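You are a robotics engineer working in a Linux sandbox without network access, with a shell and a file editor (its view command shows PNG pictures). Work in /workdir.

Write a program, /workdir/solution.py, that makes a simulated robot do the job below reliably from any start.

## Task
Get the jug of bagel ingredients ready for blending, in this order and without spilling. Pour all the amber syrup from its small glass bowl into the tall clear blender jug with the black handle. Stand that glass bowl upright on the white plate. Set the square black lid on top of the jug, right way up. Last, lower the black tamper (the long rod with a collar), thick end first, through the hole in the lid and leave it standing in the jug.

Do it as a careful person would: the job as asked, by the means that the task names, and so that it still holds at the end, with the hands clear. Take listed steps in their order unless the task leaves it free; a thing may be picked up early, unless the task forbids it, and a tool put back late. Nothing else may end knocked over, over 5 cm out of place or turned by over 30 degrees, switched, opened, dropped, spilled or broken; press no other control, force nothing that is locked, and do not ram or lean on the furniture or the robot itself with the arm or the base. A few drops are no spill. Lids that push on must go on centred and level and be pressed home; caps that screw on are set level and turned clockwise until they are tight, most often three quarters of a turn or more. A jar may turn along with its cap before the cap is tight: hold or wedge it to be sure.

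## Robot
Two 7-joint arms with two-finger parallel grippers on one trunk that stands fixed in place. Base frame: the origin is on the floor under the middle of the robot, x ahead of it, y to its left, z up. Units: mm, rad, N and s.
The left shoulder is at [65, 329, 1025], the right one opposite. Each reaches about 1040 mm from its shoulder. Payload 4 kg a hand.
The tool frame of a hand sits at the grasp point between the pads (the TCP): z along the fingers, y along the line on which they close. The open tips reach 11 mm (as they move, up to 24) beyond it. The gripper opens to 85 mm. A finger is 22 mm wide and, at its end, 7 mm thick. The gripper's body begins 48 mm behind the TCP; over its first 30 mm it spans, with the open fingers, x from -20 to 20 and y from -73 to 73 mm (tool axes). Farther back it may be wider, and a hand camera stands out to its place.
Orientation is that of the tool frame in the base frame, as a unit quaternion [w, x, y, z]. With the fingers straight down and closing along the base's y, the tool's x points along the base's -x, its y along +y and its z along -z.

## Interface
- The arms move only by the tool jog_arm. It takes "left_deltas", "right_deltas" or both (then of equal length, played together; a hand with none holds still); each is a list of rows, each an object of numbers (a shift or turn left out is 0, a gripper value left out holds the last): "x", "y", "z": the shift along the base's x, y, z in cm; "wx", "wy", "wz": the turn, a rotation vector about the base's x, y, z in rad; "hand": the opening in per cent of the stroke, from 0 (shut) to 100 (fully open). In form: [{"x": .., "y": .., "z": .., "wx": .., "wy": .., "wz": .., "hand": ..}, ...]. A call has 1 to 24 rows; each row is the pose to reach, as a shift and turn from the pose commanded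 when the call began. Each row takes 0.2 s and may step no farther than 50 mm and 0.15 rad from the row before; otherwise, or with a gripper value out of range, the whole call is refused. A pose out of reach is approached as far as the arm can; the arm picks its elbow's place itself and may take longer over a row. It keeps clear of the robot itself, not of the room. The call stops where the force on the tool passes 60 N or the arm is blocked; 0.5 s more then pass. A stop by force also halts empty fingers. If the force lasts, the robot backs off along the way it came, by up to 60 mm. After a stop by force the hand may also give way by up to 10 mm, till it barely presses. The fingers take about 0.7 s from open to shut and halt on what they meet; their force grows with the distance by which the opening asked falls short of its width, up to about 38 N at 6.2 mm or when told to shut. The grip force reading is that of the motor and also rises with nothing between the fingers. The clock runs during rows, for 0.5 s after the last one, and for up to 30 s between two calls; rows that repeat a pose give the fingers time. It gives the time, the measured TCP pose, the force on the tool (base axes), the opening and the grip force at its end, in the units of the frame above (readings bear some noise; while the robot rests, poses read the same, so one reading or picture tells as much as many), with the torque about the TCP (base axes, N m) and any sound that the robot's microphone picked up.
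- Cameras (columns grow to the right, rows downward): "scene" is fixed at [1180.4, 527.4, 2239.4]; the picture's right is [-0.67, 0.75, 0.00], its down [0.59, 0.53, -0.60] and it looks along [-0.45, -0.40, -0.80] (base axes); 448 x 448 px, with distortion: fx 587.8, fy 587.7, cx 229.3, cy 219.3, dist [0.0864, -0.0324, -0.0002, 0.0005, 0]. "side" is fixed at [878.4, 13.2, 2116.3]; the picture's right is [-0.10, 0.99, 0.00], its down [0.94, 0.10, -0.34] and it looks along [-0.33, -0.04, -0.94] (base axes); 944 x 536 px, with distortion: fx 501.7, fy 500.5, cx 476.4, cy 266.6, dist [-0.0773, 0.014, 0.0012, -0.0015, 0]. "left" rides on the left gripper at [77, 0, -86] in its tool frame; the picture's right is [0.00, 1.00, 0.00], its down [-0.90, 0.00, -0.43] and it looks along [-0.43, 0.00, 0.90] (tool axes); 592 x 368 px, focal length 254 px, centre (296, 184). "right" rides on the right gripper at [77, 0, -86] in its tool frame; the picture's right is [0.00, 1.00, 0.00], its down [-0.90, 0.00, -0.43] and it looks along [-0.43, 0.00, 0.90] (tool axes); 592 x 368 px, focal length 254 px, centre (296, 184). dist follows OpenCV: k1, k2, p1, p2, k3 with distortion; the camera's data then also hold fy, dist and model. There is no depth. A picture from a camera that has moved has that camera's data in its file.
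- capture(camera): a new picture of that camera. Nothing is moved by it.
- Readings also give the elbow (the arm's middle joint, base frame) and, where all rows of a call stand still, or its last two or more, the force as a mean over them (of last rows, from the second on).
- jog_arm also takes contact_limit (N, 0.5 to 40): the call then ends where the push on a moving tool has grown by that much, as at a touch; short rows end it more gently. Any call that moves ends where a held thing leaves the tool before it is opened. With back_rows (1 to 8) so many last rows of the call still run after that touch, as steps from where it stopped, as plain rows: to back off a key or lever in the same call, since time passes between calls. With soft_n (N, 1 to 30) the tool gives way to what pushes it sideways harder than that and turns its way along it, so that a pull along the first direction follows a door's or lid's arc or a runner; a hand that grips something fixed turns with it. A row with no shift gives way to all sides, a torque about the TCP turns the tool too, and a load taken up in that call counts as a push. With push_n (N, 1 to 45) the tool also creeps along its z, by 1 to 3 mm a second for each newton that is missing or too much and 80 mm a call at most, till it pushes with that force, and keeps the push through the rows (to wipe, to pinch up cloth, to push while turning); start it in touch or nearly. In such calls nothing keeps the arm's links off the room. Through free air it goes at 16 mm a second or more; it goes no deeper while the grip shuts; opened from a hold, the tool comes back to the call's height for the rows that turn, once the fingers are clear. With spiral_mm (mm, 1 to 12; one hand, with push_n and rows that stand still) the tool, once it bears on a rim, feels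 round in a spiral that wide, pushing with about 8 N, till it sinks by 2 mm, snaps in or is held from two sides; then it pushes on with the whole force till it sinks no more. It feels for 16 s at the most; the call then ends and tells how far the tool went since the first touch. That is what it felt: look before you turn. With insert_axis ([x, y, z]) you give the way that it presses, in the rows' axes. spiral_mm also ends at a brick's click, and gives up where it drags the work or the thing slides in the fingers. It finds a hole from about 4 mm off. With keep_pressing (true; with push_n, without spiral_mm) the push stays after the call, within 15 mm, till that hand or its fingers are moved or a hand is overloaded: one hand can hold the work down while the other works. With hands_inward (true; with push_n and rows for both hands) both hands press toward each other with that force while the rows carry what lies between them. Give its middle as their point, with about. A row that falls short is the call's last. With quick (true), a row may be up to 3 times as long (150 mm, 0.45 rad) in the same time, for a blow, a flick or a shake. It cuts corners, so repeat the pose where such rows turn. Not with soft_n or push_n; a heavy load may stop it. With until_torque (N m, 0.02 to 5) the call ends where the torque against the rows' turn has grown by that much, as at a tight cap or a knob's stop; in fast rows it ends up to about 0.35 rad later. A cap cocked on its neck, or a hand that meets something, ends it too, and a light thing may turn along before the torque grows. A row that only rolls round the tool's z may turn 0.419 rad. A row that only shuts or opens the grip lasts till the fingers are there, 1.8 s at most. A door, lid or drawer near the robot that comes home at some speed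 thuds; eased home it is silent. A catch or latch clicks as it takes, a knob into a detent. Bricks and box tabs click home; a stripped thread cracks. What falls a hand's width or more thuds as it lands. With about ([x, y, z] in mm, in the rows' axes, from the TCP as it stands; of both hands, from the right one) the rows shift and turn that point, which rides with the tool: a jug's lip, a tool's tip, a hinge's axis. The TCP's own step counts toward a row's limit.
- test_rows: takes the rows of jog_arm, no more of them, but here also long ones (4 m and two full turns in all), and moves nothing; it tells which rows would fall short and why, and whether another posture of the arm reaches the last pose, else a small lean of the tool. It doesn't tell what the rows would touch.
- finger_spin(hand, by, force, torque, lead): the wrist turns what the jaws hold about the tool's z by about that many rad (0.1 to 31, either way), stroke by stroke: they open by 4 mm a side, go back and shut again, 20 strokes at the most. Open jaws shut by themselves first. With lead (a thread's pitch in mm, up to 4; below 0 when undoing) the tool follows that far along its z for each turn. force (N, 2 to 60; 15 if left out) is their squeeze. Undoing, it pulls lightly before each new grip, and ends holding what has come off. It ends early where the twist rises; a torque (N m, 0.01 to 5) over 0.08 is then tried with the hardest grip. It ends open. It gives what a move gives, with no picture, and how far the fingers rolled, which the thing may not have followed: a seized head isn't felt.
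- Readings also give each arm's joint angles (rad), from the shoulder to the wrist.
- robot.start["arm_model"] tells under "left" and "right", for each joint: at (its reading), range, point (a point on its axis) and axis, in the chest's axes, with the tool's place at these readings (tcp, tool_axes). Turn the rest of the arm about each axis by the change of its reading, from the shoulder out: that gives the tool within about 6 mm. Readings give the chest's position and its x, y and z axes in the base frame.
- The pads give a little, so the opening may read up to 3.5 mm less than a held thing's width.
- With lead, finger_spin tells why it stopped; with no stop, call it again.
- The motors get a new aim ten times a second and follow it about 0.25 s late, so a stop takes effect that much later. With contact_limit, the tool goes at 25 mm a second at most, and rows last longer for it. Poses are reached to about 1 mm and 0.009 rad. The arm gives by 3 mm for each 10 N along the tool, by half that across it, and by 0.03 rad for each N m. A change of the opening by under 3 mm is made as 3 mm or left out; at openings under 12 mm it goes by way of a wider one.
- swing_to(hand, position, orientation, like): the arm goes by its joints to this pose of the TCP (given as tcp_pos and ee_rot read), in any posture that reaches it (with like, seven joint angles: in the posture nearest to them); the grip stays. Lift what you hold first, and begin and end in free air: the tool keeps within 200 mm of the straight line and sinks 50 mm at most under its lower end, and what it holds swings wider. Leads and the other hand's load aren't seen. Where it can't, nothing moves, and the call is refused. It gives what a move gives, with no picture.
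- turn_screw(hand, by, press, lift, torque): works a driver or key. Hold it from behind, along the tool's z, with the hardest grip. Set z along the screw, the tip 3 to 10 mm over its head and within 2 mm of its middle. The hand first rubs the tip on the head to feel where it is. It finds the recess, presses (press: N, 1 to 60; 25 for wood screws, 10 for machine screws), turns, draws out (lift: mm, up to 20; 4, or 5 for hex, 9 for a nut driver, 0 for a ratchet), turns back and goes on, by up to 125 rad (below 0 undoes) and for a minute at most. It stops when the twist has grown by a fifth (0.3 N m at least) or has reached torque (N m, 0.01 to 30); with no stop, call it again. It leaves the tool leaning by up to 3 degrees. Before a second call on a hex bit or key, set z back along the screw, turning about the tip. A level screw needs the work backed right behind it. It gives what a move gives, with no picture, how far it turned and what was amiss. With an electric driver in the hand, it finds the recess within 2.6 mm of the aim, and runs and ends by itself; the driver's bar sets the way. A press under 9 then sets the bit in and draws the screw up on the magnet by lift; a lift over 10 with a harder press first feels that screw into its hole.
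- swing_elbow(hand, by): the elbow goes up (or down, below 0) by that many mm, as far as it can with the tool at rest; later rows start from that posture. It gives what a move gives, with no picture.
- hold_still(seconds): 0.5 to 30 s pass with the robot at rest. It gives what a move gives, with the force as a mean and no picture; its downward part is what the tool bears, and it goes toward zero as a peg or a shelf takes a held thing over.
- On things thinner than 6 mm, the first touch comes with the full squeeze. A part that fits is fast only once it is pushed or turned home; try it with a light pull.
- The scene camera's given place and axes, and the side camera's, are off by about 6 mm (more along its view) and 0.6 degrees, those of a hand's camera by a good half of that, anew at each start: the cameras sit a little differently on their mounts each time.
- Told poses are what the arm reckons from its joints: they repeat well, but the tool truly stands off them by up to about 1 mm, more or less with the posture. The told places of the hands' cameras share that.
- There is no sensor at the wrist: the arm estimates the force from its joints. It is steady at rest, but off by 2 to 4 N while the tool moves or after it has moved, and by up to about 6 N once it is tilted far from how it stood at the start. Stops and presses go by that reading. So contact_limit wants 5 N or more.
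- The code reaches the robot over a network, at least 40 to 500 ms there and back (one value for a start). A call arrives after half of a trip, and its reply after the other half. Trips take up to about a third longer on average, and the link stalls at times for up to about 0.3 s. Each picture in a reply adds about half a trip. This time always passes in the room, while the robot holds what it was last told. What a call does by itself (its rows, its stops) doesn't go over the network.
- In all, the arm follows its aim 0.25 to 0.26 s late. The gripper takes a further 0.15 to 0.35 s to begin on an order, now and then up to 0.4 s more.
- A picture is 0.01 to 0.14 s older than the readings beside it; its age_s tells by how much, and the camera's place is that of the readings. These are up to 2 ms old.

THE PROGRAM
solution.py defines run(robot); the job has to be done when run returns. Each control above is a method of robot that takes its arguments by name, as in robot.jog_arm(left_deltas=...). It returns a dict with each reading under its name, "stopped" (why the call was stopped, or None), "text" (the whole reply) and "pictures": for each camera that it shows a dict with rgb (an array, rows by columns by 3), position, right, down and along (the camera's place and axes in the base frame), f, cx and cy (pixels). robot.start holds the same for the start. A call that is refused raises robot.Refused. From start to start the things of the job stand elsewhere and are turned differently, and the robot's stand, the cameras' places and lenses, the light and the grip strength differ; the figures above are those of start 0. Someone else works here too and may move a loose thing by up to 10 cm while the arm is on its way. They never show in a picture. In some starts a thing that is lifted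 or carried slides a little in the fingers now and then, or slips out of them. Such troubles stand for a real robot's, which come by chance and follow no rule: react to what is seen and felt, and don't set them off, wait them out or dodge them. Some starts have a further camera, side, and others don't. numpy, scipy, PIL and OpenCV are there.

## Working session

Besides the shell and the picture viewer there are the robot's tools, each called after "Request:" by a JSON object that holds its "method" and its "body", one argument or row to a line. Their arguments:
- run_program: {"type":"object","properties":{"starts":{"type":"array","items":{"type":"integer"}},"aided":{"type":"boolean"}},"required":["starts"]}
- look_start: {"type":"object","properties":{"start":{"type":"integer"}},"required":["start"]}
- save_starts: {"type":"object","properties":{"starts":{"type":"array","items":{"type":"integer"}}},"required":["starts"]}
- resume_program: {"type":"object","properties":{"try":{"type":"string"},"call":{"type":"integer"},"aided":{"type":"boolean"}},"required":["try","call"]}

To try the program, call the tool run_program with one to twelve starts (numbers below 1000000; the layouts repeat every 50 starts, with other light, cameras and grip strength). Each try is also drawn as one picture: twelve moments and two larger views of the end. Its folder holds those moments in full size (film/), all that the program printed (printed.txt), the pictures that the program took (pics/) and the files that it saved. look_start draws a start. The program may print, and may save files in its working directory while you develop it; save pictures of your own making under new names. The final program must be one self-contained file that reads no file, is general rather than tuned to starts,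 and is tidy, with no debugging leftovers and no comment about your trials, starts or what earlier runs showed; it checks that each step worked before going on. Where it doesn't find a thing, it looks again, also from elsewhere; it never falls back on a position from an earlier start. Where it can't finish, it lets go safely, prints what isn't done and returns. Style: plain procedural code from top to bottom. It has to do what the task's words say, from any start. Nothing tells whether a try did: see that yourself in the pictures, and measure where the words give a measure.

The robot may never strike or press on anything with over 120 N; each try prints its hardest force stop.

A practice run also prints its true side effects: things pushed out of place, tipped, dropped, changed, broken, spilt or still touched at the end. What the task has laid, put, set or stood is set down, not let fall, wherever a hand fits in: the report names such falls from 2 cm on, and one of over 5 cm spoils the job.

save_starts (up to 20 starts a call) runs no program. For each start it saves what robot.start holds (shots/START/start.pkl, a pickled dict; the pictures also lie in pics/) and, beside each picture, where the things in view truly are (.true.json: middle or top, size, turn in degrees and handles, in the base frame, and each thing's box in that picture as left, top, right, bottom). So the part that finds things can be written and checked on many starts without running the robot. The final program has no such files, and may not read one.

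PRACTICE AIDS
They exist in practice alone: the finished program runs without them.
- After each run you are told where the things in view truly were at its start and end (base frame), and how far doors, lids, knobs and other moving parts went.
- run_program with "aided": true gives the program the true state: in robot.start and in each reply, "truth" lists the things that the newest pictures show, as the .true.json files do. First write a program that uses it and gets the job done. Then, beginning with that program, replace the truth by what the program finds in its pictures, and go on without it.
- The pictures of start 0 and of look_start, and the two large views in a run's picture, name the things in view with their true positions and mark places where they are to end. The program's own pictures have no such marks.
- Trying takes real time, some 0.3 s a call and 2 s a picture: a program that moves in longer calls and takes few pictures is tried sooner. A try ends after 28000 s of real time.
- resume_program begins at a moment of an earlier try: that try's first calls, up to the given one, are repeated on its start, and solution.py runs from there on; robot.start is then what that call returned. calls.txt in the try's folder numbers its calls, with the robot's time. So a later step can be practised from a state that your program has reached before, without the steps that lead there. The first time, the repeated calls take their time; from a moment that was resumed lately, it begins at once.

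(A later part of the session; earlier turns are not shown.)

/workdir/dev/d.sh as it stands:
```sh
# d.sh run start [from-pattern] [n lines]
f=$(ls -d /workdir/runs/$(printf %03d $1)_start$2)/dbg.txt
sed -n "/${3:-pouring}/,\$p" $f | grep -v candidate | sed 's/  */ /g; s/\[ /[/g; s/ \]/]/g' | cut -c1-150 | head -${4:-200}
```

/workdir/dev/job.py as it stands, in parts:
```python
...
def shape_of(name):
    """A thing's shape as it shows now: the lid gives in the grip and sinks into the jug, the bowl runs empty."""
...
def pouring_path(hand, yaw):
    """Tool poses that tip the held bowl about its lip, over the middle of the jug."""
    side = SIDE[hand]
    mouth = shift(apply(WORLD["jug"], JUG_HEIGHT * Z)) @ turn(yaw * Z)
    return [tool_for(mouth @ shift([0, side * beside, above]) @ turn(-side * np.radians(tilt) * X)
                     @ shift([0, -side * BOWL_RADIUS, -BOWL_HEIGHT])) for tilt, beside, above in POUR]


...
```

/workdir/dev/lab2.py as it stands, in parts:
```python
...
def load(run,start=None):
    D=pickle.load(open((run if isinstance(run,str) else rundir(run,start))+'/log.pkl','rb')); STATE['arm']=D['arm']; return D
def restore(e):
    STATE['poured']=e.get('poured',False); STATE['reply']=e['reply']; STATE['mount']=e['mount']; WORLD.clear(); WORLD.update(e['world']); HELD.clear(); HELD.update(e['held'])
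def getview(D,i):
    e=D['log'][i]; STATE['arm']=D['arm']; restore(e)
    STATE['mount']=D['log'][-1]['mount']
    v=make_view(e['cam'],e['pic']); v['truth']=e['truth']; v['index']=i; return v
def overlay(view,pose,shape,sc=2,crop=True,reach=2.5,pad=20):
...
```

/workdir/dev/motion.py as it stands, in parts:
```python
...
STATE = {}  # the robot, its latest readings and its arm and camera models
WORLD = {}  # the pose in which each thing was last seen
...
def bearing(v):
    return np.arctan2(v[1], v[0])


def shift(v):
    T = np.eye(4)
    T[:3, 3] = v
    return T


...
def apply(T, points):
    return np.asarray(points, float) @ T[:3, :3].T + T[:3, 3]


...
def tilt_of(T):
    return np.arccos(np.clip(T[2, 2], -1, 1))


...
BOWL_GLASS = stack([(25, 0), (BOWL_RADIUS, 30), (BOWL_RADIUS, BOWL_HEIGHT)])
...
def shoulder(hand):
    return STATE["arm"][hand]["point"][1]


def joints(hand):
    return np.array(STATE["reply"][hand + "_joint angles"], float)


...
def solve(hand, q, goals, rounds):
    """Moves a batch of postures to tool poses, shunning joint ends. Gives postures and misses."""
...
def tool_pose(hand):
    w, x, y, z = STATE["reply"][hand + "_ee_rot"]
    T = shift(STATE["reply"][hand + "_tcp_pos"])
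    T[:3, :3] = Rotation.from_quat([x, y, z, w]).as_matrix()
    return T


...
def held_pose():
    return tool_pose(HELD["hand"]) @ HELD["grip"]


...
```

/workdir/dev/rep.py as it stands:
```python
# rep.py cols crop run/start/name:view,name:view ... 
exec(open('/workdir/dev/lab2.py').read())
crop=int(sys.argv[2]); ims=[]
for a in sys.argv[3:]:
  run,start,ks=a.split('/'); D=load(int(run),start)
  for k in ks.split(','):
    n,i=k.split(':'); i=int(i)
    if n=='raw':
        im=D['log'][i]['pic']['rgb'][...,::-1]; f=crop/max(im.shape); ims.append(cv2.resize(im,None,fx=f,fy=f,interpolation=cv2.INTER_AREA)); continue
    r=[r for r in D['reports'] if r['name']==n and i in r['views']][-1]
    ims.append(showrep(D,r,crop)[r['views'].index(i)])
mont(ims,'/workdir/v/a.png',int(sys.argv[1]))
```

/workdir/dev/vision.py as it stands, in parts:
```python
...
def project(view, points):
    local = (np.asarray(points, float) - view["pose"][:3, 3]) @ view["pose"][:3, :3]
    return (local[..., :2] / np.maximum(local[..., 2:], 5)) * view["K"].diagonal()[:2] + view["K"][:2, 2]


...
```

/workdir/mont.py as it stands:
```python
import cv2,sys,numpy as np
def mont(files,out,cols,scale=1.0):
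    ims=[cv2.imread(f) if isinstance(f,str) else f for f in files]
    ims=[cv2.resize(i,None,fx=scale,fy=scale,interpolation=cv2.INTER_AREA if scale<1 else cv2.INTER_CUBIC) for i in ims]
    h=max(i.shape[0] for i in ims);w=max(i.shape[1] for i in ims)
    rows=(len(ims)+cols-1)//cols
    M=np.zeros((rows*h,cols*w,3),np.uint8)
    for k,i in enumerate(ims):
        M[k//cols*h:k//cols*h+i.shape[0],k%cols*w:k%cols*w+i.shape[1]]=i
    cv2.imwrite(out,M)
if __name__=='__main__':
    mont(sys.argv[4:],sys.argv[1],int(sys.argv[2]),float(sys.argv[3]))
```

Request:
{"method": "run_program", "body": {
  "starts": [33,34,35,36,37,38,39,1,5],
  "aided": true
}}

```text
start 33: the program ran to its end; ended at 302 s after 139 calls; force stops 0; side effects: none; picture: runs/020_start33/film.png
truly, at the start (base frame, mm): glass syrup bowl middle [709.0, 407.0, 935.0], turned 109.0 degrees; blender jug middle [580.0, -69.0, 1055.0], turned 166.0 degrees; side plate middle [830.0, 170.0, 920.0], turned -90.0 degrees; blender lid middle [646.0, -389.0, 942.0], turned -1.0 degrees; blender tamper middle [805.0, -207.0, 944.0], turned -142.0 degrees
truly, at the end (base frame, mm): glass syrup bowl middle [836.0, 168.0, 941.0], turned 103.0 degrees; blender jug middle [580.0, -69.0, 1055.0], turned 166.0 degrees; side plate middle [830.0, 170.0, 920.0], turned -90.0 degrees; blender lid middle [556.0, -84.0, 1212.0], turned -15.0 degrees; blender tamper middle [557.0, -84.0, 1201.0], turned -19.0 degrees
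truly, parts that move: baking unit top drawer slides from 0 (shut) to 380 (open) mm: 0 at the start, 0 to 0 on the way, 0 at the end; kitchen scale tare button slides from 0 (shut) to 2 (open) mm: -0 at the start, -0 to -0 on the way, -0 at the end; bowl cupboard drawer slides from 0 (shut) to 380 (open) mm: 0 at the start, 0 to 0 on the way, 0 at the end
Done.

start 34: the program ran to its end; ended at 322 s after 133 calls; force stops 0; side effects: none; picture: runs/020_start34/film.png
truly, at the start (base frame, mm): glass syrup bowl middle [541.0, 355.0, 935.0], turned -75.0 degrees; blender jug middle [560.0, -141.0, 1055.0], turned 38.0 degrees; side plate middle [780.0, 120.0, 920.0], turned -90.0 degrees; blender lid middle [608.0, -405.0, 942.0], turned -94.0 degrees; blender tamper middle [755.0, -257.0, 944.0], turned -142.0 degrees
truly, at the end (base frame, mm): glass syrup bowl middle [781.0, 118.0, 941.0], turned -63.0 degrees; blender jug middle [560.0, -141.0, 1055.0], turned 38.0 degrees; side plate middle [780.0, 120.0, 920.0], turned -90.0 degrees; blender lid middle [563.0, -119.0, 1211.0], turned 37.0 degrees; blender tamper middle [564.0, -116.0, 1201.0], turned -167.0 degrees
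truly, parts that move: baking unit top drawer slides from 0 (shut) to 380 (open) mm: 0 at the start, 0 to 0 on the way, 0 at the end; bowl cupboard drawer slides from 0 (shut) to 380 (open) mm: 0 at the start, 0 to 0 on the way, 0 at the end; kitchen scale tare button slides from 0 (shut) to 2 (open) mm: -0 at the start, -0 to -0 on the way, -0 at the end; blender pulse button slides from 0 (shut) to 3 (open) mm: -0 at the start, -0 to -0 on the way, -0 at the end
Done.

start 35: the program ran to its end; ended at 275 s after 124 calls; force stops 0; side effects: none; picture: runs/020_start35/film.png
truly, at the start (base frame, mm): glass syrup bowl middle [554.0, 281.0, 935.0], turned 178.0 degrees; blender jug middle [526.0, -90.0, 1055.0], turned -79.0 degrees; side plate middle [780.0, 120.0, 920.0], turned -90.0 degrees; blender lid middle [539.0, -301.0, 942.0], turned -19.0 degrees; blender tamper middle [755.0, -257.0, 944.0], turned -142.0 degrees
truly, at the end (base frame, mm): glass syrup bowl middle [782.0, 120.0, 941.0], turned 169.0 degrees; blender jug middle [526.0, -89.0, 1055.0], turned -79.0 degrees; side plate middle [780.0, 120.0, 920.0], turned -90.0 degrees; blender lid middle [547.0, -107.0, 1211.0], turned 11.0 degrees; blender tamper middle [548.0, -106.0, 1201.0], turned -37.0 degrees
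truly, parts that move: baking unit top drawer slides from 0 (shut) to 380 (open) mm: 0 at the start, 0 to 0 on the way, 0 at the end; bowl cupboard drawer slides from 0 (shut) to 380 (open) mm: 0 at the start, 0 to 0 on the way, 0 at the end; kitchen scale tare button slides from 0 (shut) to 2 (open) mm: -0 at the start, -0 to -0 on the way, -0 at the end
Done.

start 36: the program ran to its end; ended at 146 s after 63 calls; force stops 0; side effects: none; picture: runs/020_start36/film.png
truly, at the start (base frame, mm): glass syrup bowl middle [559.0, 298.0, 935.0], turned 50.0 degrees; blender jug middle [566.0, -50.0, 1055.0], turned -82.0 degrees; side plate middle [830.0, 170.0, 920.0], turned -90.0 degrees; blender lid middle [566.0, -270.0, 942.0], turned 54.0 degrees; blender tamper middle [805.0, -207.0, 944.0], turned -142.0 degrees
truly, at the end (base frame, mm): glass syrup bowl middle [824.0, 162.0, 941.0], turned 59.0 degrees; blender jug middle [566.0, -50.0, 1055.0], turned -82.0 degrees; side plate middle [830.0, 170.0, 920.0], turned -90.0 degrees; blender lid middle [566.0, -270.0, 942.0], turned 54.0 degrees; blender tamper middle [805.0, -207.0, 944.0], turned -142.0 degrees; pink ring mould middle [900.0, 444.0, 923.0], turned -90.0 degrees
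truly, parts that move: baking unit top drawer slides from 0 (shut) to 380 (open) mm: 0 at the start, 0 to 0 on the way, 0 at the end; kitchen scale tare button slides from 0 (shut) to 2 (open) mm: -0 at the start, -0 to -0 on the way, -0 at the end; bowl cupboard drawer slides from 0 (shut) to 380 (open) mm: 0 at the start, 0 to 0 on the way, 0 at the end
Not done: standing the bowl on the plate, setting the lid on the jug, lowering the tamper through the lid, drawing the hands well back (the bowl is nowhere to be seen).

start 37: the program ran to its end; ended at 311 s after 155 calls; force stops 0; side effects: none; picture: runs/020_start37/film.png
truly, at the start (base frame, mm): glass syrup bowl middle [632.0, 257.0, 935.0], turned 72.0 degrees; blender jug middle [575.0, -95.0, 1055.0], turned 152.0 degrees; side plate middle [830.0, 70.0, 920.0], turned -90.0 degrees; blender lid middle [598.0, -374.0, 942.0], turned -38.0 degrees; blender tamper middle [805.0, -307.0, 944.0], turned -142.0 degrees
truly, at the end (base frame, mm): glass syrup bowl middle [807.0, 80.0, 941.0], turned 100.0 degrees; blender jug middle [575.0, -94.0, 1055.0], turned 151.0 degrees; side plate middle [830.0, 70.0, 920.0], turned -90.0 degrees; blender lid middle [552.0, -104.0, 1212.0], turned 61.0 degrees; blender tamper middle [553.0, -102.0, 1201.0], turned -19.0 degrees
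truly, parts that move: baking unit top drawer slides from 0 (shut) to 380 (open) mm: 0 at the start, 0 to 0 on the way, 0 at the end; bowl cupboard drawer slides from 0 (shut) to 380 (open) mm: 0 at the start, 0 to 0 on the way, 0 at the end; kitchen scale tare button slides from 0 (shut) to 2 (open) mm: -0 at the start, -0 to -0 on the way, -0 at the end
Done.

start 38: the program ran to its end; ended at 235 s after 105 calls; force stops 0; side effects: none; picture: runs/020_start38/film.png
truly, at the start (base frame, mm): glass syrup bowl middle [691.0, 316.0, 935.0], turned 133.0 degrees; blender jug middle [604.0, -53.0, 1055.0], turned -158.0 degrees; side plate middle [830.0, 70.0, 920.0], turned -90.0 degrees; blender lid middle [590.0, -399.0, 942.0], turned 139.0 degrees; blender tamper middle [805.0, -307.0, 944.0], turned -142.0 degrees
truly, at the end (base frame, mm): glass syrup bowl middle [830.0, 66.0, 941.0], turned 128.0 degrees; blender jug middle [604.0, -54.0, 1055.0], turned -158.0 degrees; side plate middle [830.0, 70.0, 920.0], turned -90.0 degrees; blender lid middle [594.0, -74.0, 1213.0], turned -159.0 degrees; blender tamper middle [593.0, -81.0, 1202.0], turned -40.0 degrees
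truly, parts that move: baking unit top drawer slides from 0 (shut) to 380 (open) mm: 0 at the start, 0 to 0 on the way, 0 at the end; kitchen scale tare button slides from 0 (shut) to 2 (open) mm: -0 at the start, -0 to -0 on the way, -0 at the end
Done.

start 39: the program ran to its end; ended at 310 s after 153 calls; force stops 0; side effects: none; picture: runs/020_start39/film.png
truly, at the start (base frame, mm): glass syrup bowl middle [467.0, 252.0, 935.0], turned 121.0 degrees; blender jug middle [562.0, 2.0, 1055.0], turned 0.0 degrees; side plate middle [730.0, 220.0, 920.0], turned -90.0 degrees; blender lid middle [485.0, -324.0, 942.0], turned -36.0 degrees; blender tamper middle [705.0, -157.0, 944.0], turned -142.0 degrees; kitchen scale tare button middle [674.0, -575.0, 929.0], slid to -0.0 (shut 0.0, open 2.0)
truly, at the end (base frame, mm): glass syrup bowl middle [731.0, 219.0, 941.0], turned 147.0 degrees; blender jug middle [563.0, 2.0, 1055.0], turned 1.0 degrees; side plate middle [730.0, 220.0, 920.0], turned -90.0 degrees; blender lid middle [579.0, 17.0, 1212.0], turned 0.0 degrees; blender tamper middle [581.0, 20.0, 1201.0], turned -105.0 degrees
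truly, parts that move: kitchen scale tare button slides from 0 (shut) to 2 (open) mm: -0 at the start, -0 to -0 on the way, -0 at the end; baking unit top drawer slides from 0 (shut) to 380 (open) mm: 0 at the start, 0 to 0 on the way, 0 at the end
Done.

start 1: the program ran to its end; ended at 274 s after 127 calls; force stops 0; side effects: none; picture: runs/020_start1/film.png
truly, at the start (base frame, mm): glass syrup bowl middle [728.0, 382.0, 935.0], turned 35.0 degrees; blender jug middle [569.0, -37.0, 1055.0], turned -97.0 degrees; side plate middle [830.0, 170.0, 920.0], turned -90.0 degrees; blender lid middle [598.0, -366.0, 942.0], turned -53.0 degrees; blender tamper middle [805.0, -207.0, 944.0], turned -142.0 degrees
truly, at the end (base frame, mm): glass syrup bowl middle [832.0, 169.0, 941.0], turned 20.0 degrees; blender jug middle [569.0, -39.0, 1055.0], turned -96.0 degrees; side plate middle [830.0, 170.0, 920.0], turned -90.0 degrees; blender lid middle [583.0, -57.0, 1215.0], turned -97.0 degrees; blender tamper middle [584.0, -58.0, 1205.0], turned -34.0 degrees
truly, parts that move: baking unit top drawer slides from 0 (shut) to 380 (open) mm: 0 at the start, 0 to 0 on the way, 0 at the end; kitchen scale tare button slides from 0 (shut) to 2 (open) mm: -0 at the start, -0 to -0 on the way, -0 at the end; bowl cupboard drawer slides from 0 (shut) to 380 (open) mm: 0 at the start, 0 to 0 on the way, 0 at the end
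Not done: drawing the hands well back (the right arm finds no clear way).

start 5: the program ran to its end; ended at 357 s after 153 calls; force stops 0; side effects: none; picture: runs/020_start5/film.png
truly, at the start (base frame, mm): glass syrup bowl middle [536.0, 267.0, 935.0], turned -83.0 degrees; blender jug middle [573.0, -111.0, 1055.0], turned 89.0 degrees; side plate middle [830.0, 70.0, 920.0], turned -90.0 degrees; blender lid middle [556.0, -458.0, 942.0], turned -14.0 degrees; blender tamper middle [805.0, -307.0, 944.0], turned -142.0 degrees
truly, at the end (base frame, mm): glass syrup bowl middle [830.0, 67.0, 941.0], turned -83.0 degrees; blender jug middle [573.0, -111.0, 1055.0], turned 89.0 degrees; side plate middle [830.0, 70.0, 920.0], turned -90.0 degrees; blender lid middle [553.0, -96.0, 1211.0], turned -1.0 degrees; blender tamper middle [555.0, -95.0, 1201.0], turned -1.0 degrees
truly, parts that move: baking unit top drawer slides from 0 (shut) to 380 (open) mm: 0 at the start, 0 to 0 on the way, 0 at the end; kitchen scale tare button slides from 0 (shut) to 2 (open) mm: -0 at the start, -0 to -0 on the way, -0 at the end
Done.
```

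```bash
cd /workdir; python dev/an.py 20 | cut -c1-140; echo; bash dev/d.sh 20 36 INJ 60; grep -h -E "swung|overlook" runs/020*/dbg.txt | sed 's/  */ /g' | sort -k3 | awk 'NR%4==0' | head -20
```

```text
020_start1 ju 0.83/2.1 li 0.04/2.0 ta 0.71/3.5 bo 0.78/1.8 pl 0.27/3.1 8.1/30 27.3/25 27.3/24 28.5/30
      115.4 #41 plate [1121. 223. 920.] 0.27 [18] e[291.1 52.7 0.] t0/0
      150.3 #60 INJECT I [542.52 -348.82 1128.48]
      152.7 #61 >> jog_arm ['heard: thud']
      155.4 #62 SLIP the lid slipped out of the fingers [542.62 -348.92 1128.38]
      171.8 #70 lid [674. -491. 942.] 0.08 [24, 25] e[-15.7 168.9 0.] t0/0 y-53.9
      171.8 #70 lid [669. -485. 942.] 0.04 [24, 25] e[-21. 175.1 0.] t0/0 y-23.3
020_start5 ju 0.75/1.7 li 0.84/1.7 ta 0.74/4.5 bo 0.00/2.7 pl 0.79/2.7 7.2/41 7.2/41 26.0/41 28.3/41
      131.2 #41 INJECT J [542.86 90.69 940.32]
      134.9 #43 >> jog_arm ['stopped in row 3 (left: the held thing left the tool; the commanded']
      134.9 #43 SLIP the bowl slipped out of the fingers [542.86 90.56 940.41]
      153.8 #53 TRUE MOVE bowl [551.0, 87.0, 935.0] [535.0, 162.0, 935.0] -96.0 0
      153.8 #54 bowl [550. 87. 935.] 0.33 [19] e[14.5 -75.4 -0.] t0/0
      153.8 #54 bowl [526. -49. 935.] 0.00 [19] e[-9.1 -210.5 0.] t0/0
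      153.8 #54 bowl [416. 111. 935.] 0.00 [19] e[-119.1 -50.5 0.] t0/0
      153.8 #54 bowl [555. 143. 935.] 0.25 [19] e[19.8 -18.8 -0.] t0/0
      326.8 #138 off [10.35 -0.79 39.76] [-0.23 -2.04 0.48]
020_start33 ju 0.26/1.4 li 0.00/1.7 ta 0.82/1.9 bo 0.32/3.3 pl 0.78/2.1 7.5/37 26.8/30 26.5/31 28.5/37
      22.7 #12 jug [619. -375. 1054.] 0.26 [3, 7] e[38.9 -306. -0.5] t0/0 y-28.2
      136.2 #50 bowl [833. 172. 942.] 0.32 [19] e[-3.4 4.3 1.] t0/0
      157.4 #61 INJECT A [645.52 -389.54 964.5]
      163.1 #63 SLIP the lid slipped out of the fingers [646.16 -390.16 964.04]
      190.3 #75 TRUE MOVE lid [648.0, -411.0, 942.0] [685.0, -351.0, 942.0] -4.0 0
      190.3 #76 lid [647. -412. 942.] 0.00 [26] e[-39.7 -65. -0.] t0/0 y2.5
020_start34 ju 0.00/2.1 li 0.13/3.5 ta 0.73/4.5 bo 0.94/2.4 pl 0.74/3.6 8.0/29 26.8/28 28.4/28 28.4/29
      155.4 #53 TRUE MOVE lid [608.0, -405.0, 942.0] [571.0, -440.0, 942.0] -92.0 0
      155.4 #54 lid [608. -410. 942.] 0.13 [21] e[37.7 31.8 -0.] t0/0 y-3.7
      182.3 #69 jug [580. -141. 1054.] 0.28 [26, 27] e[20.3 -0.4 -0.5] t0/0 y56.6
      182.3 #69 jug [622. -239. 1055.] 0.41 [26, 27] e[62. -98.5 -0.5] t0/0 y70.4
      182.3 #69 jug [617. -165. 1055.] 0.40 [26, 27] e[56.6 -23.9 -0.5] t0/0 y-48.4
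      182.3 #69 off [0.6 -4.05 41.74] [-1.68 -2.87 -0.09]
      186.3 #72 jug [407. 12. 1054.] 0.00 [28, 29] e[-153.4 152.8 -0.5] t0/0 y61.0
      186.3 #72 jug [579. -141. 1054.] 0.30 [28, 29] e[19. 0.2 -0.5] t0/0 y55.1
      186.3 #72 jug [444. 39. 1054.] 0.00 [28, 29] e[-115.6 179.7 -0.5] t0/0 y37.0
      186.3 #72 off [0.45 3.59 20.91] [3.64 -0.23 0.74]
      190.0 #75 jug [397. 22. 1054.] 0.00 [30, 31] e[-163.3 162.7 -0.5] t0/0 y61.0
      190.0 #75 jug [580. -142. 1054.] 0.35 [30, 31] e[20.2 -1.2 -0.5] t0/0 y52.0
      190.0 #75 jug [619. -172. 1055.] 0.29 [30, 31] e[59.1 -31. -0.5] t0/0 y-51.9
      226.2 #93 INJECT B [751.76 -109.43 969.78]
020_start35 ju 0.71/1.5 li 0.84/2.7 ta 0.68/3.7 bo 0.83/3.8 pl 0.81/4.1 7.1/29 7.8/30 27.6/23 28.5/30
      48.5 #21 INJECT C [551.82 278.83 933.75]
      53.1 #23 SLIP the bowl slipped out of the fingers [552.02 279.13 933.75]
      192.7 #81 off [2.19 0.17 36.18] [-0.67 -4.51 -0.41]
020_start36 ju 0.79/1.3 li 0.89/1.2 ta 0.78/2.6 bo 0.00/6.3 pl 0.70/1.5 7.6/28
      114.3 #41 bowl [833. 166. 979.] 0.53 [18] e[6. -1.5 -1.4] t5/3
      114.3 #41 INJECT D [834.63 164.74 953.69]
      119.0 #43 SLIP the bowl slipped out of the fingers [834.63 164.64 953.99]
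      128.9 #49 bowl [829. 151. 935.] 0.28 [19, 20] e[5.3 -10.5 -6.] t0/0
      128.9 #49 bowl [798. 226. 935.] 0.12 [19, 20] e[-25.9 63.9 -6.] t0/0
      128.9 #49 bowl [850. 163. 935.] 0.24 [19, 20] e[25.9 0.7 -6.] t0/0
      128.9 #49 bowl [980. -355. 935.] 0.36 [19, 20] e[156. -516.5 -6.] t0/0
      128.9 #49 bowl [782. -562. 935.] 0.21 [19, 20] e[-42.2 -723.9 -6.] t0/0
      128.9 #49 bowl [825. 230. 935.] 0.00 [19, 20] e[1. 68. -6.] t0/0
      131.9 #52 bowl [420. -43. 935.] 0.19 [22] e[-404.3 -205.4 -6.] t0/0
      131.9 #52 bowl [421. -189. 935.] 0.32 [22] e[-403. -351.5 -6.] t0/0
      131.9 #52 bowl [545. -323. 935.] 0.35 [22] e[-279.2 -484.9 -6.] t0/0
      131.9 #52 bowl [550. -105. 935.] 0.00 [22] e[-274. -267. -6.] t0/0
      135.9 #54 bowl [977. -354. 935.] 0.32 [23] e[152.6 -515.8 -6.] t0/0
020_start37 ju 0.82/2.3 li 0.50/3.2 ta 0.71/3.8 bo 0.73/3.6 pl 0.61/2.7 7.7/37 26.4/32 39.2/38 28.4/37
      58.1 #30 >> jog_arm ['left hand out of reach, approached as far as the arm can: row 12 (row 12: joint 4 at its end (1 is at the should
      58.1 #30 short left None [-16.14 8.73 20.54]
      94.4 #36 syrup left 0.39621872
      199.0 #78 off [1.76 -2.3 37.39] [-0.28 -3.61 -0.85]
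      203.4 #83 INJECT E [550.43 -102.77 1223.47]
      208.0 #85 SLIP the lid slipped out of the fingers [552.71 -103.52 1227.82]
      210.7 #86 TRUE MOVE lid [542.0, -100.0, 1223.0] [549.0, -104.0, 1222.0] 60.0 12
      285.3 #142 lid [553. -107. 1213.] 0.50 [54, 55] e[1. -2.7 1.3] t2/3 y-0.9
020_start38 ju 0.85/1.7 li 0.90/3.4 ta 0.73/2.7 bo 0.61/1.4 pl 0.85/2.5 7.6/26 27.1/26 28.3/27
      216.7 #97 INJECT F [595.24 -76.1 1136.49]
      222.0 #99 SLIP the tamper slipped out of the fingers [595.29 -75.99 1139.99]
020_start39 ju 0.78/2.1 li 0.80/2.8 ta 0.80/8.1 bo 0.85/3.1 pl 0.72/3.3 7.7/31 27.1/25 28.8/30 28.3/31
      190.2 #88 INJECT G [690.06 -128.5 977.08]
      195.7 #90 SLIP the tamper slipped out of the fingers [690.15 -128.68 975.07]

 114.3 #41 INJECT D [834.63 164.74 953.69]
 119.0 #43 gap 0.0
 119.0 #43 SLIP the bowl slipped out of the fingers [834.63 164.64 953.99]
 123.1 #45 travel left 0 1.6 3 3 [420. 310. 1280.]
 126.3 #46 overlook left [-0.69 -0.27 -0.15 1.59 -0.68 1.41 1.01]
 126.3 #46 travel right 0 1.5 3 3 [420. -310. 1280.]
 128.9 #47 overlook right [-0.42 -0.27 0.01 1.6 -0.6 1.35 0.93]
 128.9 #49 bowl [829. 151. 935.] 0.28 [19, 20] e[5.3 -10.5 -6.] t0/0
 128.9 #49 bowl [798. 226. 935.] 0.12 [19, 20] e[-25.9 63.9 -6.] t0/0
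 128.9 #49 bowl [850. 163. 935.] 0.24 [19, 20] e[25.9 0.7 -6.] t0/0
 128.9 #49 bowl [980. -355. 935.] 0.36 [19, 20] e[156. -516.5 -6.] t0/0
 128.9 #49 bowl [782. -562. 935.] 0.21 [19, 20] e[-42.2 -723.9 -6.] t0/0
 128.9 #49 bowl [825. 230. 935.] 0.00 [19, 20] e[1. 68. -6.] t0/0
 128.9 #50 travel right 2 0.7 4 6 [272.32 -244.28 1226.8]
 131.9 #52 bowl [420. -43. 935.] 0.19 [22] e[-404.3 -205.4 -6.] t0/0
 131.9 #52 bowl [421. -189. 935.] 0.32 [22] e[-403. -351.5 -6.] t0/0
 131.9 #52 bowl [545. -323. 935.] 0.35 [22] e[-279.2 -484.9 -6.] t0/0
 131.9 #52 bowl [550. -105. 935.] 0.00 [22] e[-274. -267. -6.] t0/0
 131.9 #52 travel right 5 1.8 5 6 [706.05 -484.76 1165.86]
 135.9 #54 bowl [977. -354. 935.] 0.32 [23] e[152.6 -515.8 -6.] t0/0
 135.9 #54 bowl [1023. -419. 935.] 0.19 [23] e[199. -580.6 -6.] t0/0
 135.9 #54 travel left 0 0.9 5 6 [657.82 303.93 1226.8]
 138.6 #56 bowl [841. 239. 935.] 0.18 [24] e[17.5 76.8 -6.] t0/0
 138.6 #56 bowl [826. 159. 935.] 0.40 [24] e[2.1 -2.6 -6.] t0/0
 138.6 #56 bowl [771. 218. 935.] 0.21 [24] e[-53.4 55.8 -6.] t0/0
 138.6 #57 travel left 0 0.1 5 6 [677.13 303.12 1226.8]
 140.2 #59 bowl [837. 246. 935.] 0.19 [26] e[13. 83.6 -6.] t0/0
 140.2 #59 bowl [826. 160. 935.] 0.39 [26] e[1.9 -2.3 -6.] t0/0
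 140.2 #59 travel right 5 0.6 6 6 [522.58 -607.7 1165.86]
 142.9 #61 bowl [961. -423. 935.] 0.32 [27] e[136.6 -584.6 -6.] t0/0
 142.9 #61 bowl [722. -566. 935.] 0.24 [27] e[-102.2 -728.2 -6.] t0/0
 142.9 #61 bowl [795. -571. 935.] 0.11 [27] e[-28.9 -733. -6.] t0/0
 142.9 #61 travel right 5 0.6 4 6 [498.58 -250.38 1165.86]
 146.1 #63 bowl [530. 85. 935.] 0.00 [28] e[-294. -77. -6.] t0/0
 146.1 #63 end, cpu 17
 9.8 #5 overlook left [-0.42 -0.27 0.01 1.59 -0.59 1.35 0.93]
 10.4 #5 overlook left [-0.43 -0.27 0. 1.6 -0.59 1.35 0.93]
 247.2 #100 overlook left [-0.62 -0.27 -0.11 1.59 -0.65 1.39 0.98]
 126.3 #46 overlook left [-0.69 -0.27 -0.15 1.59 -0.68 1.41 1.01]
 171.8 #68 overlook right [ 0.39 -0.34 0.47 1.61 -0.27 1.22 0.62]
 128.9 #47 overlook right [-0.42 -0.27 0.01 1.6 -0.6 1.35 0.93]
 21.5 #11 overlook right [-0.43 -0.27 0.01 1.6 -0.59 1.35 0.93]
 41.5 #15 overlook right [-0.64 -0.27 -0.12 1.59 -0.66 1.4 0.99]
 166.2 #66 swung left [-0.79 -0.13 0.63 1.47 -1.1 1.8 1.46]
 39.1 #14 swung right [-0.79 -0.13 0.62 1.47 -1.1 1.79 1.45]
```

```bash
cd /workdir; bash dev/d.sh 20 37 pouring 48; grep "out of reach" runs/020_start37/dbg.txt; echo; bash dev/d.sh 20 37 INJ 32; echo;  bash dev/d.sh 20 1 "drawing" 32
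```

```text
 19.9 #12 == pouring the syrup
 19.9 #12 travel right 2 4.6 7 8 [372.44 -288.27 1228.12]
 31.5 #13 travel left 3 1.7 9 10 [544.94 288.57 1041.97]
 34.0 #15 bowl [632. 257. 935.] 1.00 [8] e[0.3 -0.5 0.] t0/0
 35.7 #17 bowl [633. 257. 935.] 1.00 [9] e[0.5 -0.4 0.] t0/0
 41.7 #20 gripped bowl 7.7 37.9
 43.7 #22 bowl [632. 254. 996.] 1.00 [10] e[0.1 -0.7 0.9] t1/1
 43.7 #23 jug [574. -97. 1054.] 0.85 [11] e[-0.6 -2. -0.5] t0/0 y-1.0
 43.7 #23 travel left 2 9.2 8 11 [508.63 -115.15 1283.71]
 51.9 #26 bowl [544. -113. 1249.] 0.98 [12] e[-0.7 -0.4 2.] t11/10
 51.9 #27 jug [574. -97. 1054.] 0.85 [13] e[-0.6 -2. -0.5] t0/0 y-1.1
 55.0 #29 jug [574. -97. 1054.] 0.85 [14] e[-0.6 -1.9 -0.5] t0/0 y-1.1
 58.1 #30 >> jog_arm ['left hand out of reach, approached as far as the arm can: row 12 (row 12: joint 4 at its end (1 is at the shoulder); short by 3
 58.1 #30 short left None [-16.14 8.73 20.54]
 86.8 #33 travel left 2 6.5 19 32 [802.58 42.26 1072.68]
 94.4 #36 bowl [832. 69. 1041.] 1.00 [16] e[-0.8 -1.5 1.9] t4/3
 94.4 #36 plate [830. 68. 920.] 1.00 [16] e[0.1 -2.4 0.] t0/0
 94.4 #36 syrup left 0.39621872
 94.4 #37 jug [574. -97. 1054.] 0.82 [17] e[-0.7 -2. -0.5] t0/0 y-1.1
 94.4 #37 travel left 5 11.6 3 11 [516.86 -131.87 1288.71]
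 103.5 #40 bowl [545. -111. 1250.] 1.00 [18] e[-1. -1.1 1.5] t8/7
 103.5 #41 jug [574. -97. 1054.] 0.85 [19] e[-0.5 -2.2 -0.5] t0/0 y-1.3
 106.0 #43 jug [574. -97. 1054.] 0.85 [20] e[-0.8 -1.9 -0.5] t0/0 y-0.9
 150.6 #49 travel left 2 6.7 17 32 [801.08 40.79 1074.77]
 158.2 #52 bowl [835. 66. 1038.] 0.98 [22] e[-1. -1.5 1.2] t7/7
 158.2 #52 plate [830. 67. 920.] 0.90 [22] e[-0.2 -2.7 0.] t0/0
 158.2 #52 syrup left 0.0
 158.2 #52 == standing the bowl on the plate
 158.2 #52 travel left 10 11.7 7 32 [775.71 47.81 1079.89]
 160.2 #54 bowl [804. 74. 1043.] 0.90 [23] e[-1.1 -1.6 2.2] t2/1
 160.2 #54 plate [830. 68. 920.] 0.81 [23] e[0.5 -2.5 0.] t0/0
 162.1 #56 bowl [806. 76. 977.] 0.95 [24] e[-1.4 -2.1 2.5] t1/3
 162.1 #56 plate [831. 68. 920.] 0.62 [24] e[0.7 -1.8 0.] t0/0
 162.1 #56 plate [831. 68. 920.] 0.61 [24] e[0.6 -1.8 0.] t0/0
 167.3 #59 >> jog_arm ['stopped in row 11 (lef: the force on the tool changed by as much as']
 168.5 #60 short left stopped in row 11 [4.34 -1.71 -9.71]
 168.5 #60 lowered 1.25 [-0.3, -0.3, 2.4]
 172.4 #63 bowl [806. 79. 942.] 0.73 [25] e[-0.5 -0.8 1.] t0/0
 172.4 #63 == setting the lid on the jug
 172.4 #63 travel left 6 2.7 8 8 [506.46 149.88 1268.12]
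 175.6 #64 travel right 10 11.8 5 12 [519.97 -369.16 1061.79]
 181.3 #66 lid [596. -374. 942.] 0.97 [26] e[-1.9 -0.2 -0.] t0/0 y0.2
 183.0 #68 lid [597. -374. 942.] 0.98 [27] e[-1.2 -0.2 0.] t0/0 y0.3
 188.8 #71 gripped lid 26.4 32.7
 190.7 #73 lid [597. -375. 1001.] 0.99 [28] e[-1.8 -0.7 0.4] t0/0 y0.7
 190.7 #74 jug [577. -96. 1054.] 0.93 [29] e[1.5 -1.3 -0.5] t0/0 y-1.5
 190.7 #74 travel right 0 6.8 2 4 [588.34 -126.42 1288.31]
 199.0 #78 lid [552. -103. 1253.] 0.91 [30, 31] e[0.1 -1.3 1.3] t4/4 y0.6
  58.1 #30    >> jog_arm ['left hand out of reach, approached as far as the arm can: row 12 (row 12: joint 4 at its end (1 is at the shoulder); short by 3.0 mm and 0.035 rad)']

 203.4 #83 INJECT E [550.43 -102.77 1223.47]
 208.0 #85 TRUE MOVE jug [576.0, -95.0, 1055.0] [572.0, -93.0, 1057.0] 152.0 2
 208.0 #85 gap 0.0
 208.0 #85 SLIP the lid slipped out of the fingers [552.71 -103.52 1227.82]
 210.7 #86 TRUE MOVE jug [572.0, -93.0, 1057.0] [575.0, -95.0, 1055.0] 152.0 0
 210.7 #86 TRUE MOVE lid [542.0, -100.0, 1223.0] [549.0, -104.0, 1222.0] 60.0 12
 212.4 #87 == setting the lid on the jug
 212.4 #89 lid [549. -105. 1222.] 0.92 [34, 35] e[0.2 -0.5 -0.] t11/12 y0.5
 212.4 #89 lid seat [-1.91 -6.47 6.52] [-10.57 -1.55 -0.75]
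 212.4 #89 travel right 5 7.0 6 12 [527.82 -185.88 1338.93]
 222.4 #93 gripped lid 39.2 38.0
 224.4 #95 lid [549. -105. 1281.] 0.97 [36] e[0.2 -0.7 0.5] t11/12 y0.6
 224.4 #96 jug [577. -96. 1055.] 0.89 [37] e[1.6 -1.3 -0.5] t0/0 y-1.6
 224.4 #96 travel right 0 4.2 2 4 [589.27 -126.98 1291.01]
 227.6 #99 lid [552. -104. 1258.] 0.91 [38, 39] e[0.2 -1.6 0.5] t0/1 y0.6
 227.6 #99 jug [575. -95. 1055.] 0.86 [38, 39] e[-0.2 0.1 -0.5] t0/0 y-0.3
 227.6 #99 off [-0.79 -2.2 42.47] [-0.46 0.1 -1.05]
 229.5 #102 lid [551. -102. 1238.] 0.89 [40, 41] e[0.6 -2.2 1.2] t0/0 y0.0
 229.5 #102 jug [575. -95. 1055.] 0.83 [40, 41] e[-0.4 0.1 -0.5] t0/0 y-0.9
 229.5 #102 off [-0.13 -0.22 22.24] [0.06 -0.25 -0.04]
 233.4 #104 >> jog_arm ['stopped in row 11 (rig: the force on the tool changed by as much as']
 234.6 #105 short right stopped in row 11 [9.78 0.48 -11.45]
 234.6 #105 lowered 6.6 [-0.5, -3.1, -1.8]
 236.2 #106 >> jog_arm ['stopped in row 5 (righ: the force on the tool changed by as much as']
 237.4 #107 short right stopped in row 5 ( [10.28 -0.23 -10.38]
 237.4 #107 lowered 6.55 [-0.2, -2.3, 0.7]
 238.7 #109 jug [576. -96. 1055.] 0.91 [42] e[1.2 -0.9 -0.5] t0/0 y-0.7
 238.7 #109 travel right 0 5.3 2 4 [588.99 -125.83 1290.22]
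 241.6 #112 lid [552. -102. 1259.] 0.91 [43, 44] e[-0.1 -1.2 0.6] t0/0 y0.2
 241.6 #112 jug [574. -95. 1055.] 0.86 [43, 44] e[-0.5 0.2 -0.5] t0/0 y0.5
 241.6 #112 off [0.45 -1.37 42.55] [0.05 -0.12 -1.25]
 243.4 #115 lid [550. -102. 1237.] 0.88 [45, 46] e[0.2 -1.6 0.4] t0/0 y0.1

 269.8 #126 == drawing the hands well back
 269.8 #126 travel left 2 5.5 3 3 [340. 520. 1380.]
 273.7 #127 travel right 0 124.1 0 3 [340. -520. 1380.]
 273.7 #127 end, cpu 23
```

```bash
cd /workdir; bash dev/d.sh 20 34 "gripped lid" 48 | grep -v "jug.* 0\.[0-4]"; python dev/rep.py 3 420 20/34/raw:26,raw:27,raw:29 20/36/raw:19,raw:24,raw:18
```

```text
 170.0 #62 gripped lid 26.8 28.9
 172.3 #64 lid [569. -441. 1000.] 0.95 [24] e[0.7 0.6 -0.5] t1/0 y-0.4
 172.3 #65 jug [559. -143. 1055.] 0.65 [25] e[-1. -1.8 -0.5] t0/0 y0.3
 172.3 #65 travel right 1 6.7 1 4 [533.88 -84.76 1285.6]
 182.3 #69 lid [563. -121. 1258.] 0.92 [26, 27] e[-1. -2. 2.7] t3/3 y-0.7
 182.3 #69 jug [559. -143. 1055.] 0.63 [26, 27] e[-1. -1.8 -0.5] t0/0 y0.4
 182.3 #69 jug [559. -143. 1055.] 0.63 [26, 27] e[-0.9 -1.7 -0.5] t0/0 y0.4
 182.3 #69 off [0.6 -4.05 41.74] [-1.68 -2.87 -0.09]
 186.3 #72 lid [561. -117. 1237.] 0.89 [28, 29] e[-0.8 -0.6 0.8] t4/2 y0.2
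 186.3 #72 jug [559. -143. 1055.] 0.60 [28, 29] e[-0.9 -1.8 -0.5] t0/0 y0.4
 186.3 #72 jug [559. -143. 1055.] 0.60 [28, 29] e[-0.8 -1.8 -0.5] t0/0 y0.5
 186.3 #72 off [0.45 3.59 20.91] [3.64 -0.23 0.74]
 190.0 #75 lid [562. -118. 1237.] 0.92 [30, 31] e[-1.1 -0.9 0.2] t1/2 y0.7
 190.0 #75 jug [559. -143. 1055.] 0.63 [30, 31] e[-0.9 -1.8 -0.5] t0/0 y0.4
 190.0 #75 jug [559. -143. 1055.] 0.60 [30, 31] e[-0.9 -1.7 -0.5] t0/0 y0.5
 190.0 #75 off [0.1 0.44 21.15] [0.66 -0.16 0.25]
 196.5 #77 >> jog_arm ['stopped in row 13 (rig: the force on the tool changed by as much as']
 198.0 #78 short right stopped in row 13 [4.84 0.85 -9.81]
 198.0 #78 lowered 3.6 [0.3, -0.5, 2.5]
 200.1 #79 >> jog_arm ['stopped in row 6 (righ: the force on the tool changed by as much as']
 201.6 #80 short right stopped in row 6 ( [4.55 0.63 -10.1]
 201.6 #80 lowered 3.06 [1.2, -0.1, 2.2]
 206.2 #84 lid [563. -118. 1217.] 0.97 [32, 33] e[-0.4 -0.3 -1.] t1/2 y-0.4
 206.2 #84 lid seat [0.46 -1.25 1.02] [-1.05 -0.33 -0.82]
 206.2 #84 == lowering the tamper through the lid
 206.2 #84 travel left 6 0.3 7 8 [515.38 151.91 1304.81]
 209.4 #85 travel right 3 3.2 3 8 [698.22 -364.71 1041.74]
 214.1 #87 tamper [754. -256. 944.] 0.93 [34] e[-0.7 1.3 -0.] t83/83
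 216.7 #89 tamper [755. -256. 944.] 0.94 [35] e[-0.4 1.1 -0.] t83/83
 224.1 #92 gripped tamper 28.4 28.6
 226.2 #93 INJECT B [751.76 -109.43 969.78]
 232.0 #95 gap 0.0
 232.0 #95 SLIP the tamper slipped out of the fingers [751.79 -109.09 970.97]
 236.6 #97 travel left 2 11.9 3 3 [340. 520. 1380.]
 244.5 #99 swung left [-0.81 -0.13 0.62 1.47 -1.11 1.8 1.45]
 244.5 #99 travel left 0 1.4 3 3 [420. 310. 1280.]
 247.2 #100 overlook left [-0.62 -0.27 -0.11 1.59 -0.65 1.39 0.98]
 247.2 #100 travel right 0 1.9 3 3 [420. -310. 1280.]
 251.8 #101 overlook right [0.13 -0.31 0.34 1.61 -0.39 1.25 0.73]
```

View /workdir/v/a.png

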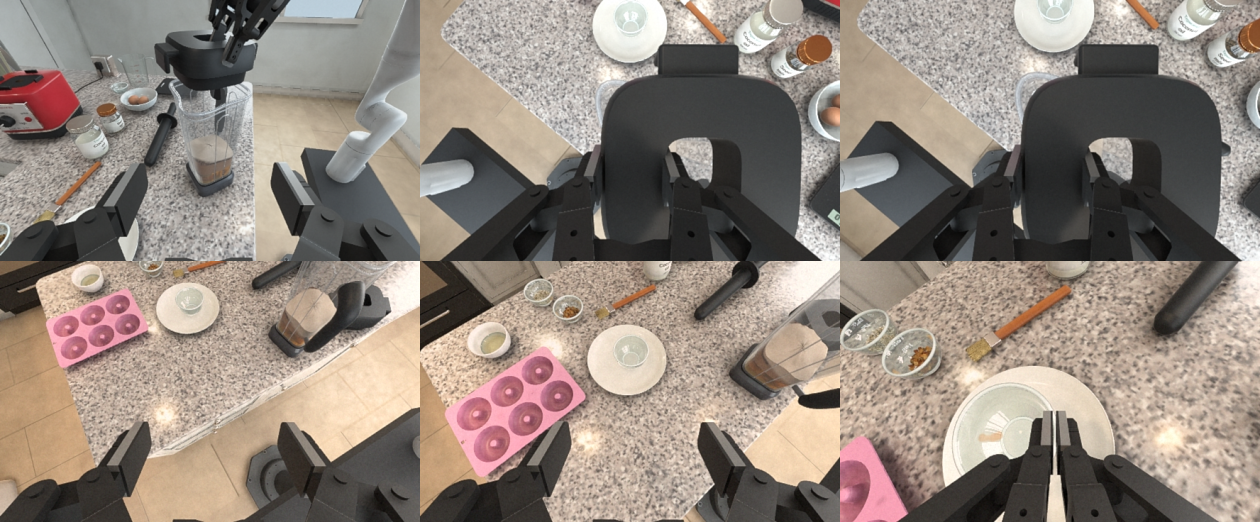

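```bash
cd /workdir; cat > dev/t12.py <<'E'
exec(open('/workdir/dev/lab2.py').read())
D=load(20,37); print(STATE['arm']['left']['range'].T)
for i in (12,14,15,18,20,21):
    e=D['log'][i]; restore(e); print(i,e['n'],joints('left'),tool_pose('left')[:3,3],np.degrees(tilt_of(held_pose())).round())
restore(D['log'][12]); hand='left'
yaws = bearing(WORLD["jug"][:3, 3] - shoulder(hand)) + np.arange(-0.75, 0.8, 0.15)
for k in (2,):
  q=joints(hand)[None]
  for T in pouring_path(hand,yaws[k]):
    q,m=solve(hand,q,T[None],4); print(q[0],m,T[:3,3])
# all runs: real posture at the end of the pour
for d in sorted(glob.glob('/workdir/runs/0[12][0789]_start*')):
    if not os.path.exists(d+'/log.pkl') or int(d.split('/')[-1][:3])<17: continue
    D=load(d)
    e=[e for e in D['log'] if e.get('poured')][0]; restore(e); print(d.split('/')[-1],joints('left'),np.degrees(tilt_of(held_pose())).round(),WORLD['jug'][:2,3].round())
E
python dev/t12.py
```

```text
[[-3.05 -2.2  -3.05  0.03 -3.05 -2.04 -3.05]
 [ 3.05  2.2   3.05  2.53  3.05  2.04  3.05]]
12 26 [ 0.43  0.37 -0.29  0.91 -0.26  1.22  0.5 ] [ 508.7 -115.3 1283.5] 8.0
14 29 [ 0.47  0.61 -0.31  0.39 -0.3   1.69  0.29] [ 497.6 -117.9 1300.1] 22.0
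15 32 [ 0.41  0.84 -0.41  0.04 -0.53  1.92  0.02] [ 494.4 -118.  1311.2] 44.0
18 40 [ 0.8   0.56 -0.03  0.44  0.06  1.59 -0.09] [ 517.1 -131.9 1288.1] 8.0
20 43 [ 0.66  0.55 -0.13  0.46 -0.14  1.56 -0.15] [ 509.  -139.3 1302.9] 22.0
21 47 [-0.16  0.81 -0.7   1.3  -1.51  1.29  0.29] [ 568.   -71.5 1304.5] 118.0
[ 0.43  0.37 -0.3   0.91 -0.26  1.22  0.49] [0.] [ 508.63 -115.15 1283.71]
[ 0.37  0.45 -0.33  0.78 -0.41  1.37  0.4 ] [0.] [ 497.05 -120.09 1296.39]
[ 0.28  0.56 -0.38  0.67 -0.6   1.5   0.26] [0.] [ 490.88 -122.72 1307.54]
[ 0.19  0.7  -0.46  0.59 -0.79  1.59  0.12] [0.] [ 505.23 -116.6  1312.92]
[ 0.12  0.84 -0.55  0.58 -0.95  1.6  -0.01] [0.] [ 529.36 -106.31 1313.87]
[ 0.05  0.94 -0.64  0.67 -1.1   1.56 -0.1 ] [0.] [ 554.85  -95.43 1311.31]
[-0.02  1.01 -0.73  0.81 -1.24  1.49 -0.14] [0.] [ 576.41  -86.23 1306.71]
017_start0 [-0.03  0.9  -0.31  0.89 -1.56  1.7  -0.09] 118.0 [576. -33.]
017_start2 [-0.07  0.93 -0.49  0.89 -1.43  1.64 -0.08] 118.0 [565. -45.]
017_start3 [-0.13  1.   -0.69  0.83 -1.27  1.52 -0.13] 118.0 [589. -44.]
017_start4 [-0.2   0.78 -0.34  1.15 -1.55  1.69  0.04] 118.0 [570.  30.]
017_start6 [-0.26  0.75 -0.3   1.2  -1.57  1.75  0.06] 118.0 [570.  72.]
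018_start10 [-0.15  0.99 -0.67  0.85 -1.29  1.59 -0.12] 118.0 [578. -21.]
018_start11 [ 0.03  0.92 -0.42  0.89 -1.52  1.48 -0.04] 118.0 [ 596. -102.]
018_start12 [-0.08  0.92 -0.64  0.98 -1.34  1.53 -0.05] 118.0 [539. -72.]
018_start13 [-0.11  0.96 -0.64  0.9  -1.32  1.56 -0.1 ] 118.0 [564. -49.]
018_start14 [-0.24  0.83 -0.54  1.14 -1.43  1.63  0.02] 118.0 [549.  13.]
018_start15 [-0.2   0.89 -0.62  1.05 -1.35  1.61 -0.03] 118.0 [542. -11.]
018_start16 [-0.18  0.82 -0.55  1.09 -1.41  1.52 -0.02] 118.0 [567. -25.]
018_start17 [-0.04  0.99 -0.59  0.79 -1.34  1.56 -0.15] 118.0 [576. -71.]
018_start18 [-0.27  0.82 -0.49  1.13 -1.46  1.65  0.02] 118.0 [567.  40.]
018_start19 [-0.07  1.03 -0.74  0.77 -1.24  1.31 -0.11] 118.0 [639. -93.]
018_start20 [-0.13  1.06 -0.84  0.8  -1.17  1.44 -0.11] 118.0 [600. -63.]
018_start9 [-0.06  0.92 -0.56  0.95 -1.4   1.58 -0.07] 118.0 [544. -70.]
019_start21 [-0.23  0.85 -0.42  1.04 -1.5   1.67 -0.02] 118.0 [594.  43.]
019_start22 [-0.    1.02 -0.61  0.73 -1.32  1.56 -0.18] 118.0 [573. -85.]
019_start23 [-0.01  0.97 -0.44  0.79 -1.46  1.61 -0.14] 118.0 [584. -64.]
019_start24 [-0.06  0.96 -0.56  0.87 -1.38  1.57 -0.1 ] 118.0 [569. -63.]
019_start25 [-0.12  1.02 -0.74  0.82 -1.23  1.63 -0.13] 118.0 [548. -37.]
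019_start26 [ 0.1   1.03 -0.55  0.69 -1.36  1.57 -0.19] 118.0 [ 552. -127.]
019_start27 [-0.2   0.89 -0.61  1.05 -1.37  1.64 -0.01] 118.0 [539.  -8.]
019_start28 [-0.35  0.77 -0.43  1.21 -1.49  1.7   0.06] 118.0 [569.  83.]
019_start29 [-0.14  0.94 -0.64  0.94 -1.32  1.55 -0.08] 118.0 [564. -40.]
019_start30 [ 0.07  0.99 -0.48  0.75 -1.42  1.62 -0.18] 118.0 [ 549. -103.]
019_start31 [-0.07  0.85 -0.38  1.03 -1.57  1.52  0.03] 118.0 [605. -45.]
019_start32 [-0.28  0.88 -0.51  1.   -1.43  1.59 -0.04] 118.0 [615.  49.]
020_start1 [-0.08  1.01 -0.66  0.79 -1.3   1.54 -0.15] 118.0 [585. -57.]
020_start33 [-0.03  1.05 -0.74  0.74 -1.23  1.56 -0.18] 118.0 [558. -83.]
020_start34 [-0.08  1.01 -0.88  0.92 -1.17  1.33 -0.07] 118.0 [ 562. -116.]
020_start35 [ 0.01  1.04 -0.72  0.74 -1.23  1.54 -0.18] 118.0 [ 547. -105.]
020_start36 [-0.22  0.94 -0.83  1.03 -1.22  1.3   0.  ] 118.0 [585. -66.]
020_start37 [ 0.41  0.84 -0.41  0.04 -0.53  1.92  0.02] 44.0 [ 550. -104.]
020_start38 [-0.12  0.93 -0.67  0.99 -1.36  1.37  0.  ] 118.0 [594. -78.]
020_start39 [-0.19  0.83 -0.4   1.06 -1.51  1.66 -0.01] 118.0 [582.  19.]
020_start5 [-0.03  1.04 -0.77  0.77 -1.18  1.51 -0.18] 118.0 [554. -94.]
```

```bash
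cd /workdir; cat > dev/t13.py <<'E'
exec(open('/workdir/dev/lab2.py').read())
ims=[]
for run,st,i in ((20,33,19),(17,6,19),(20,38,19),(20,36,24)):
    D=load(run,st); v=getview(D,i); t=v['truth']['bowl']; pose=shift(np.array(t['centre'])-25*Z)
    px=project(v,apply(pose,BOWL_GLASS)); c=px.mean(0).astype(int); r=int(np.ptp(px,axis=0).max()*0.8)
    sl=np.s_[max(c[1]-r,0):c[1]+r,max(c[0]-r,0):c[0]+r]
    f=lambda im: cv2.resize(im[sl],(310,310),interpolation=cv2.INTER_CUBIC)
    g=v['grey']/v['shade']; g=g-cv2.GaussianBlur(g,(0,0),6)
    ims+=[f(v['rgb'][...,::-1]),f(np.dstack([np.clip(128+g*900,0,255)]*3).astype(np.uint8)),f(np.dstack([v['greenish']*255]*3).astype(np.uint8)),overlay(v,pose,shape_of('bowl'),3,310)]
mont(ims,'/workdir/v/a.png',4)
E
python dev/t13.py
```

```text
(no output)
```

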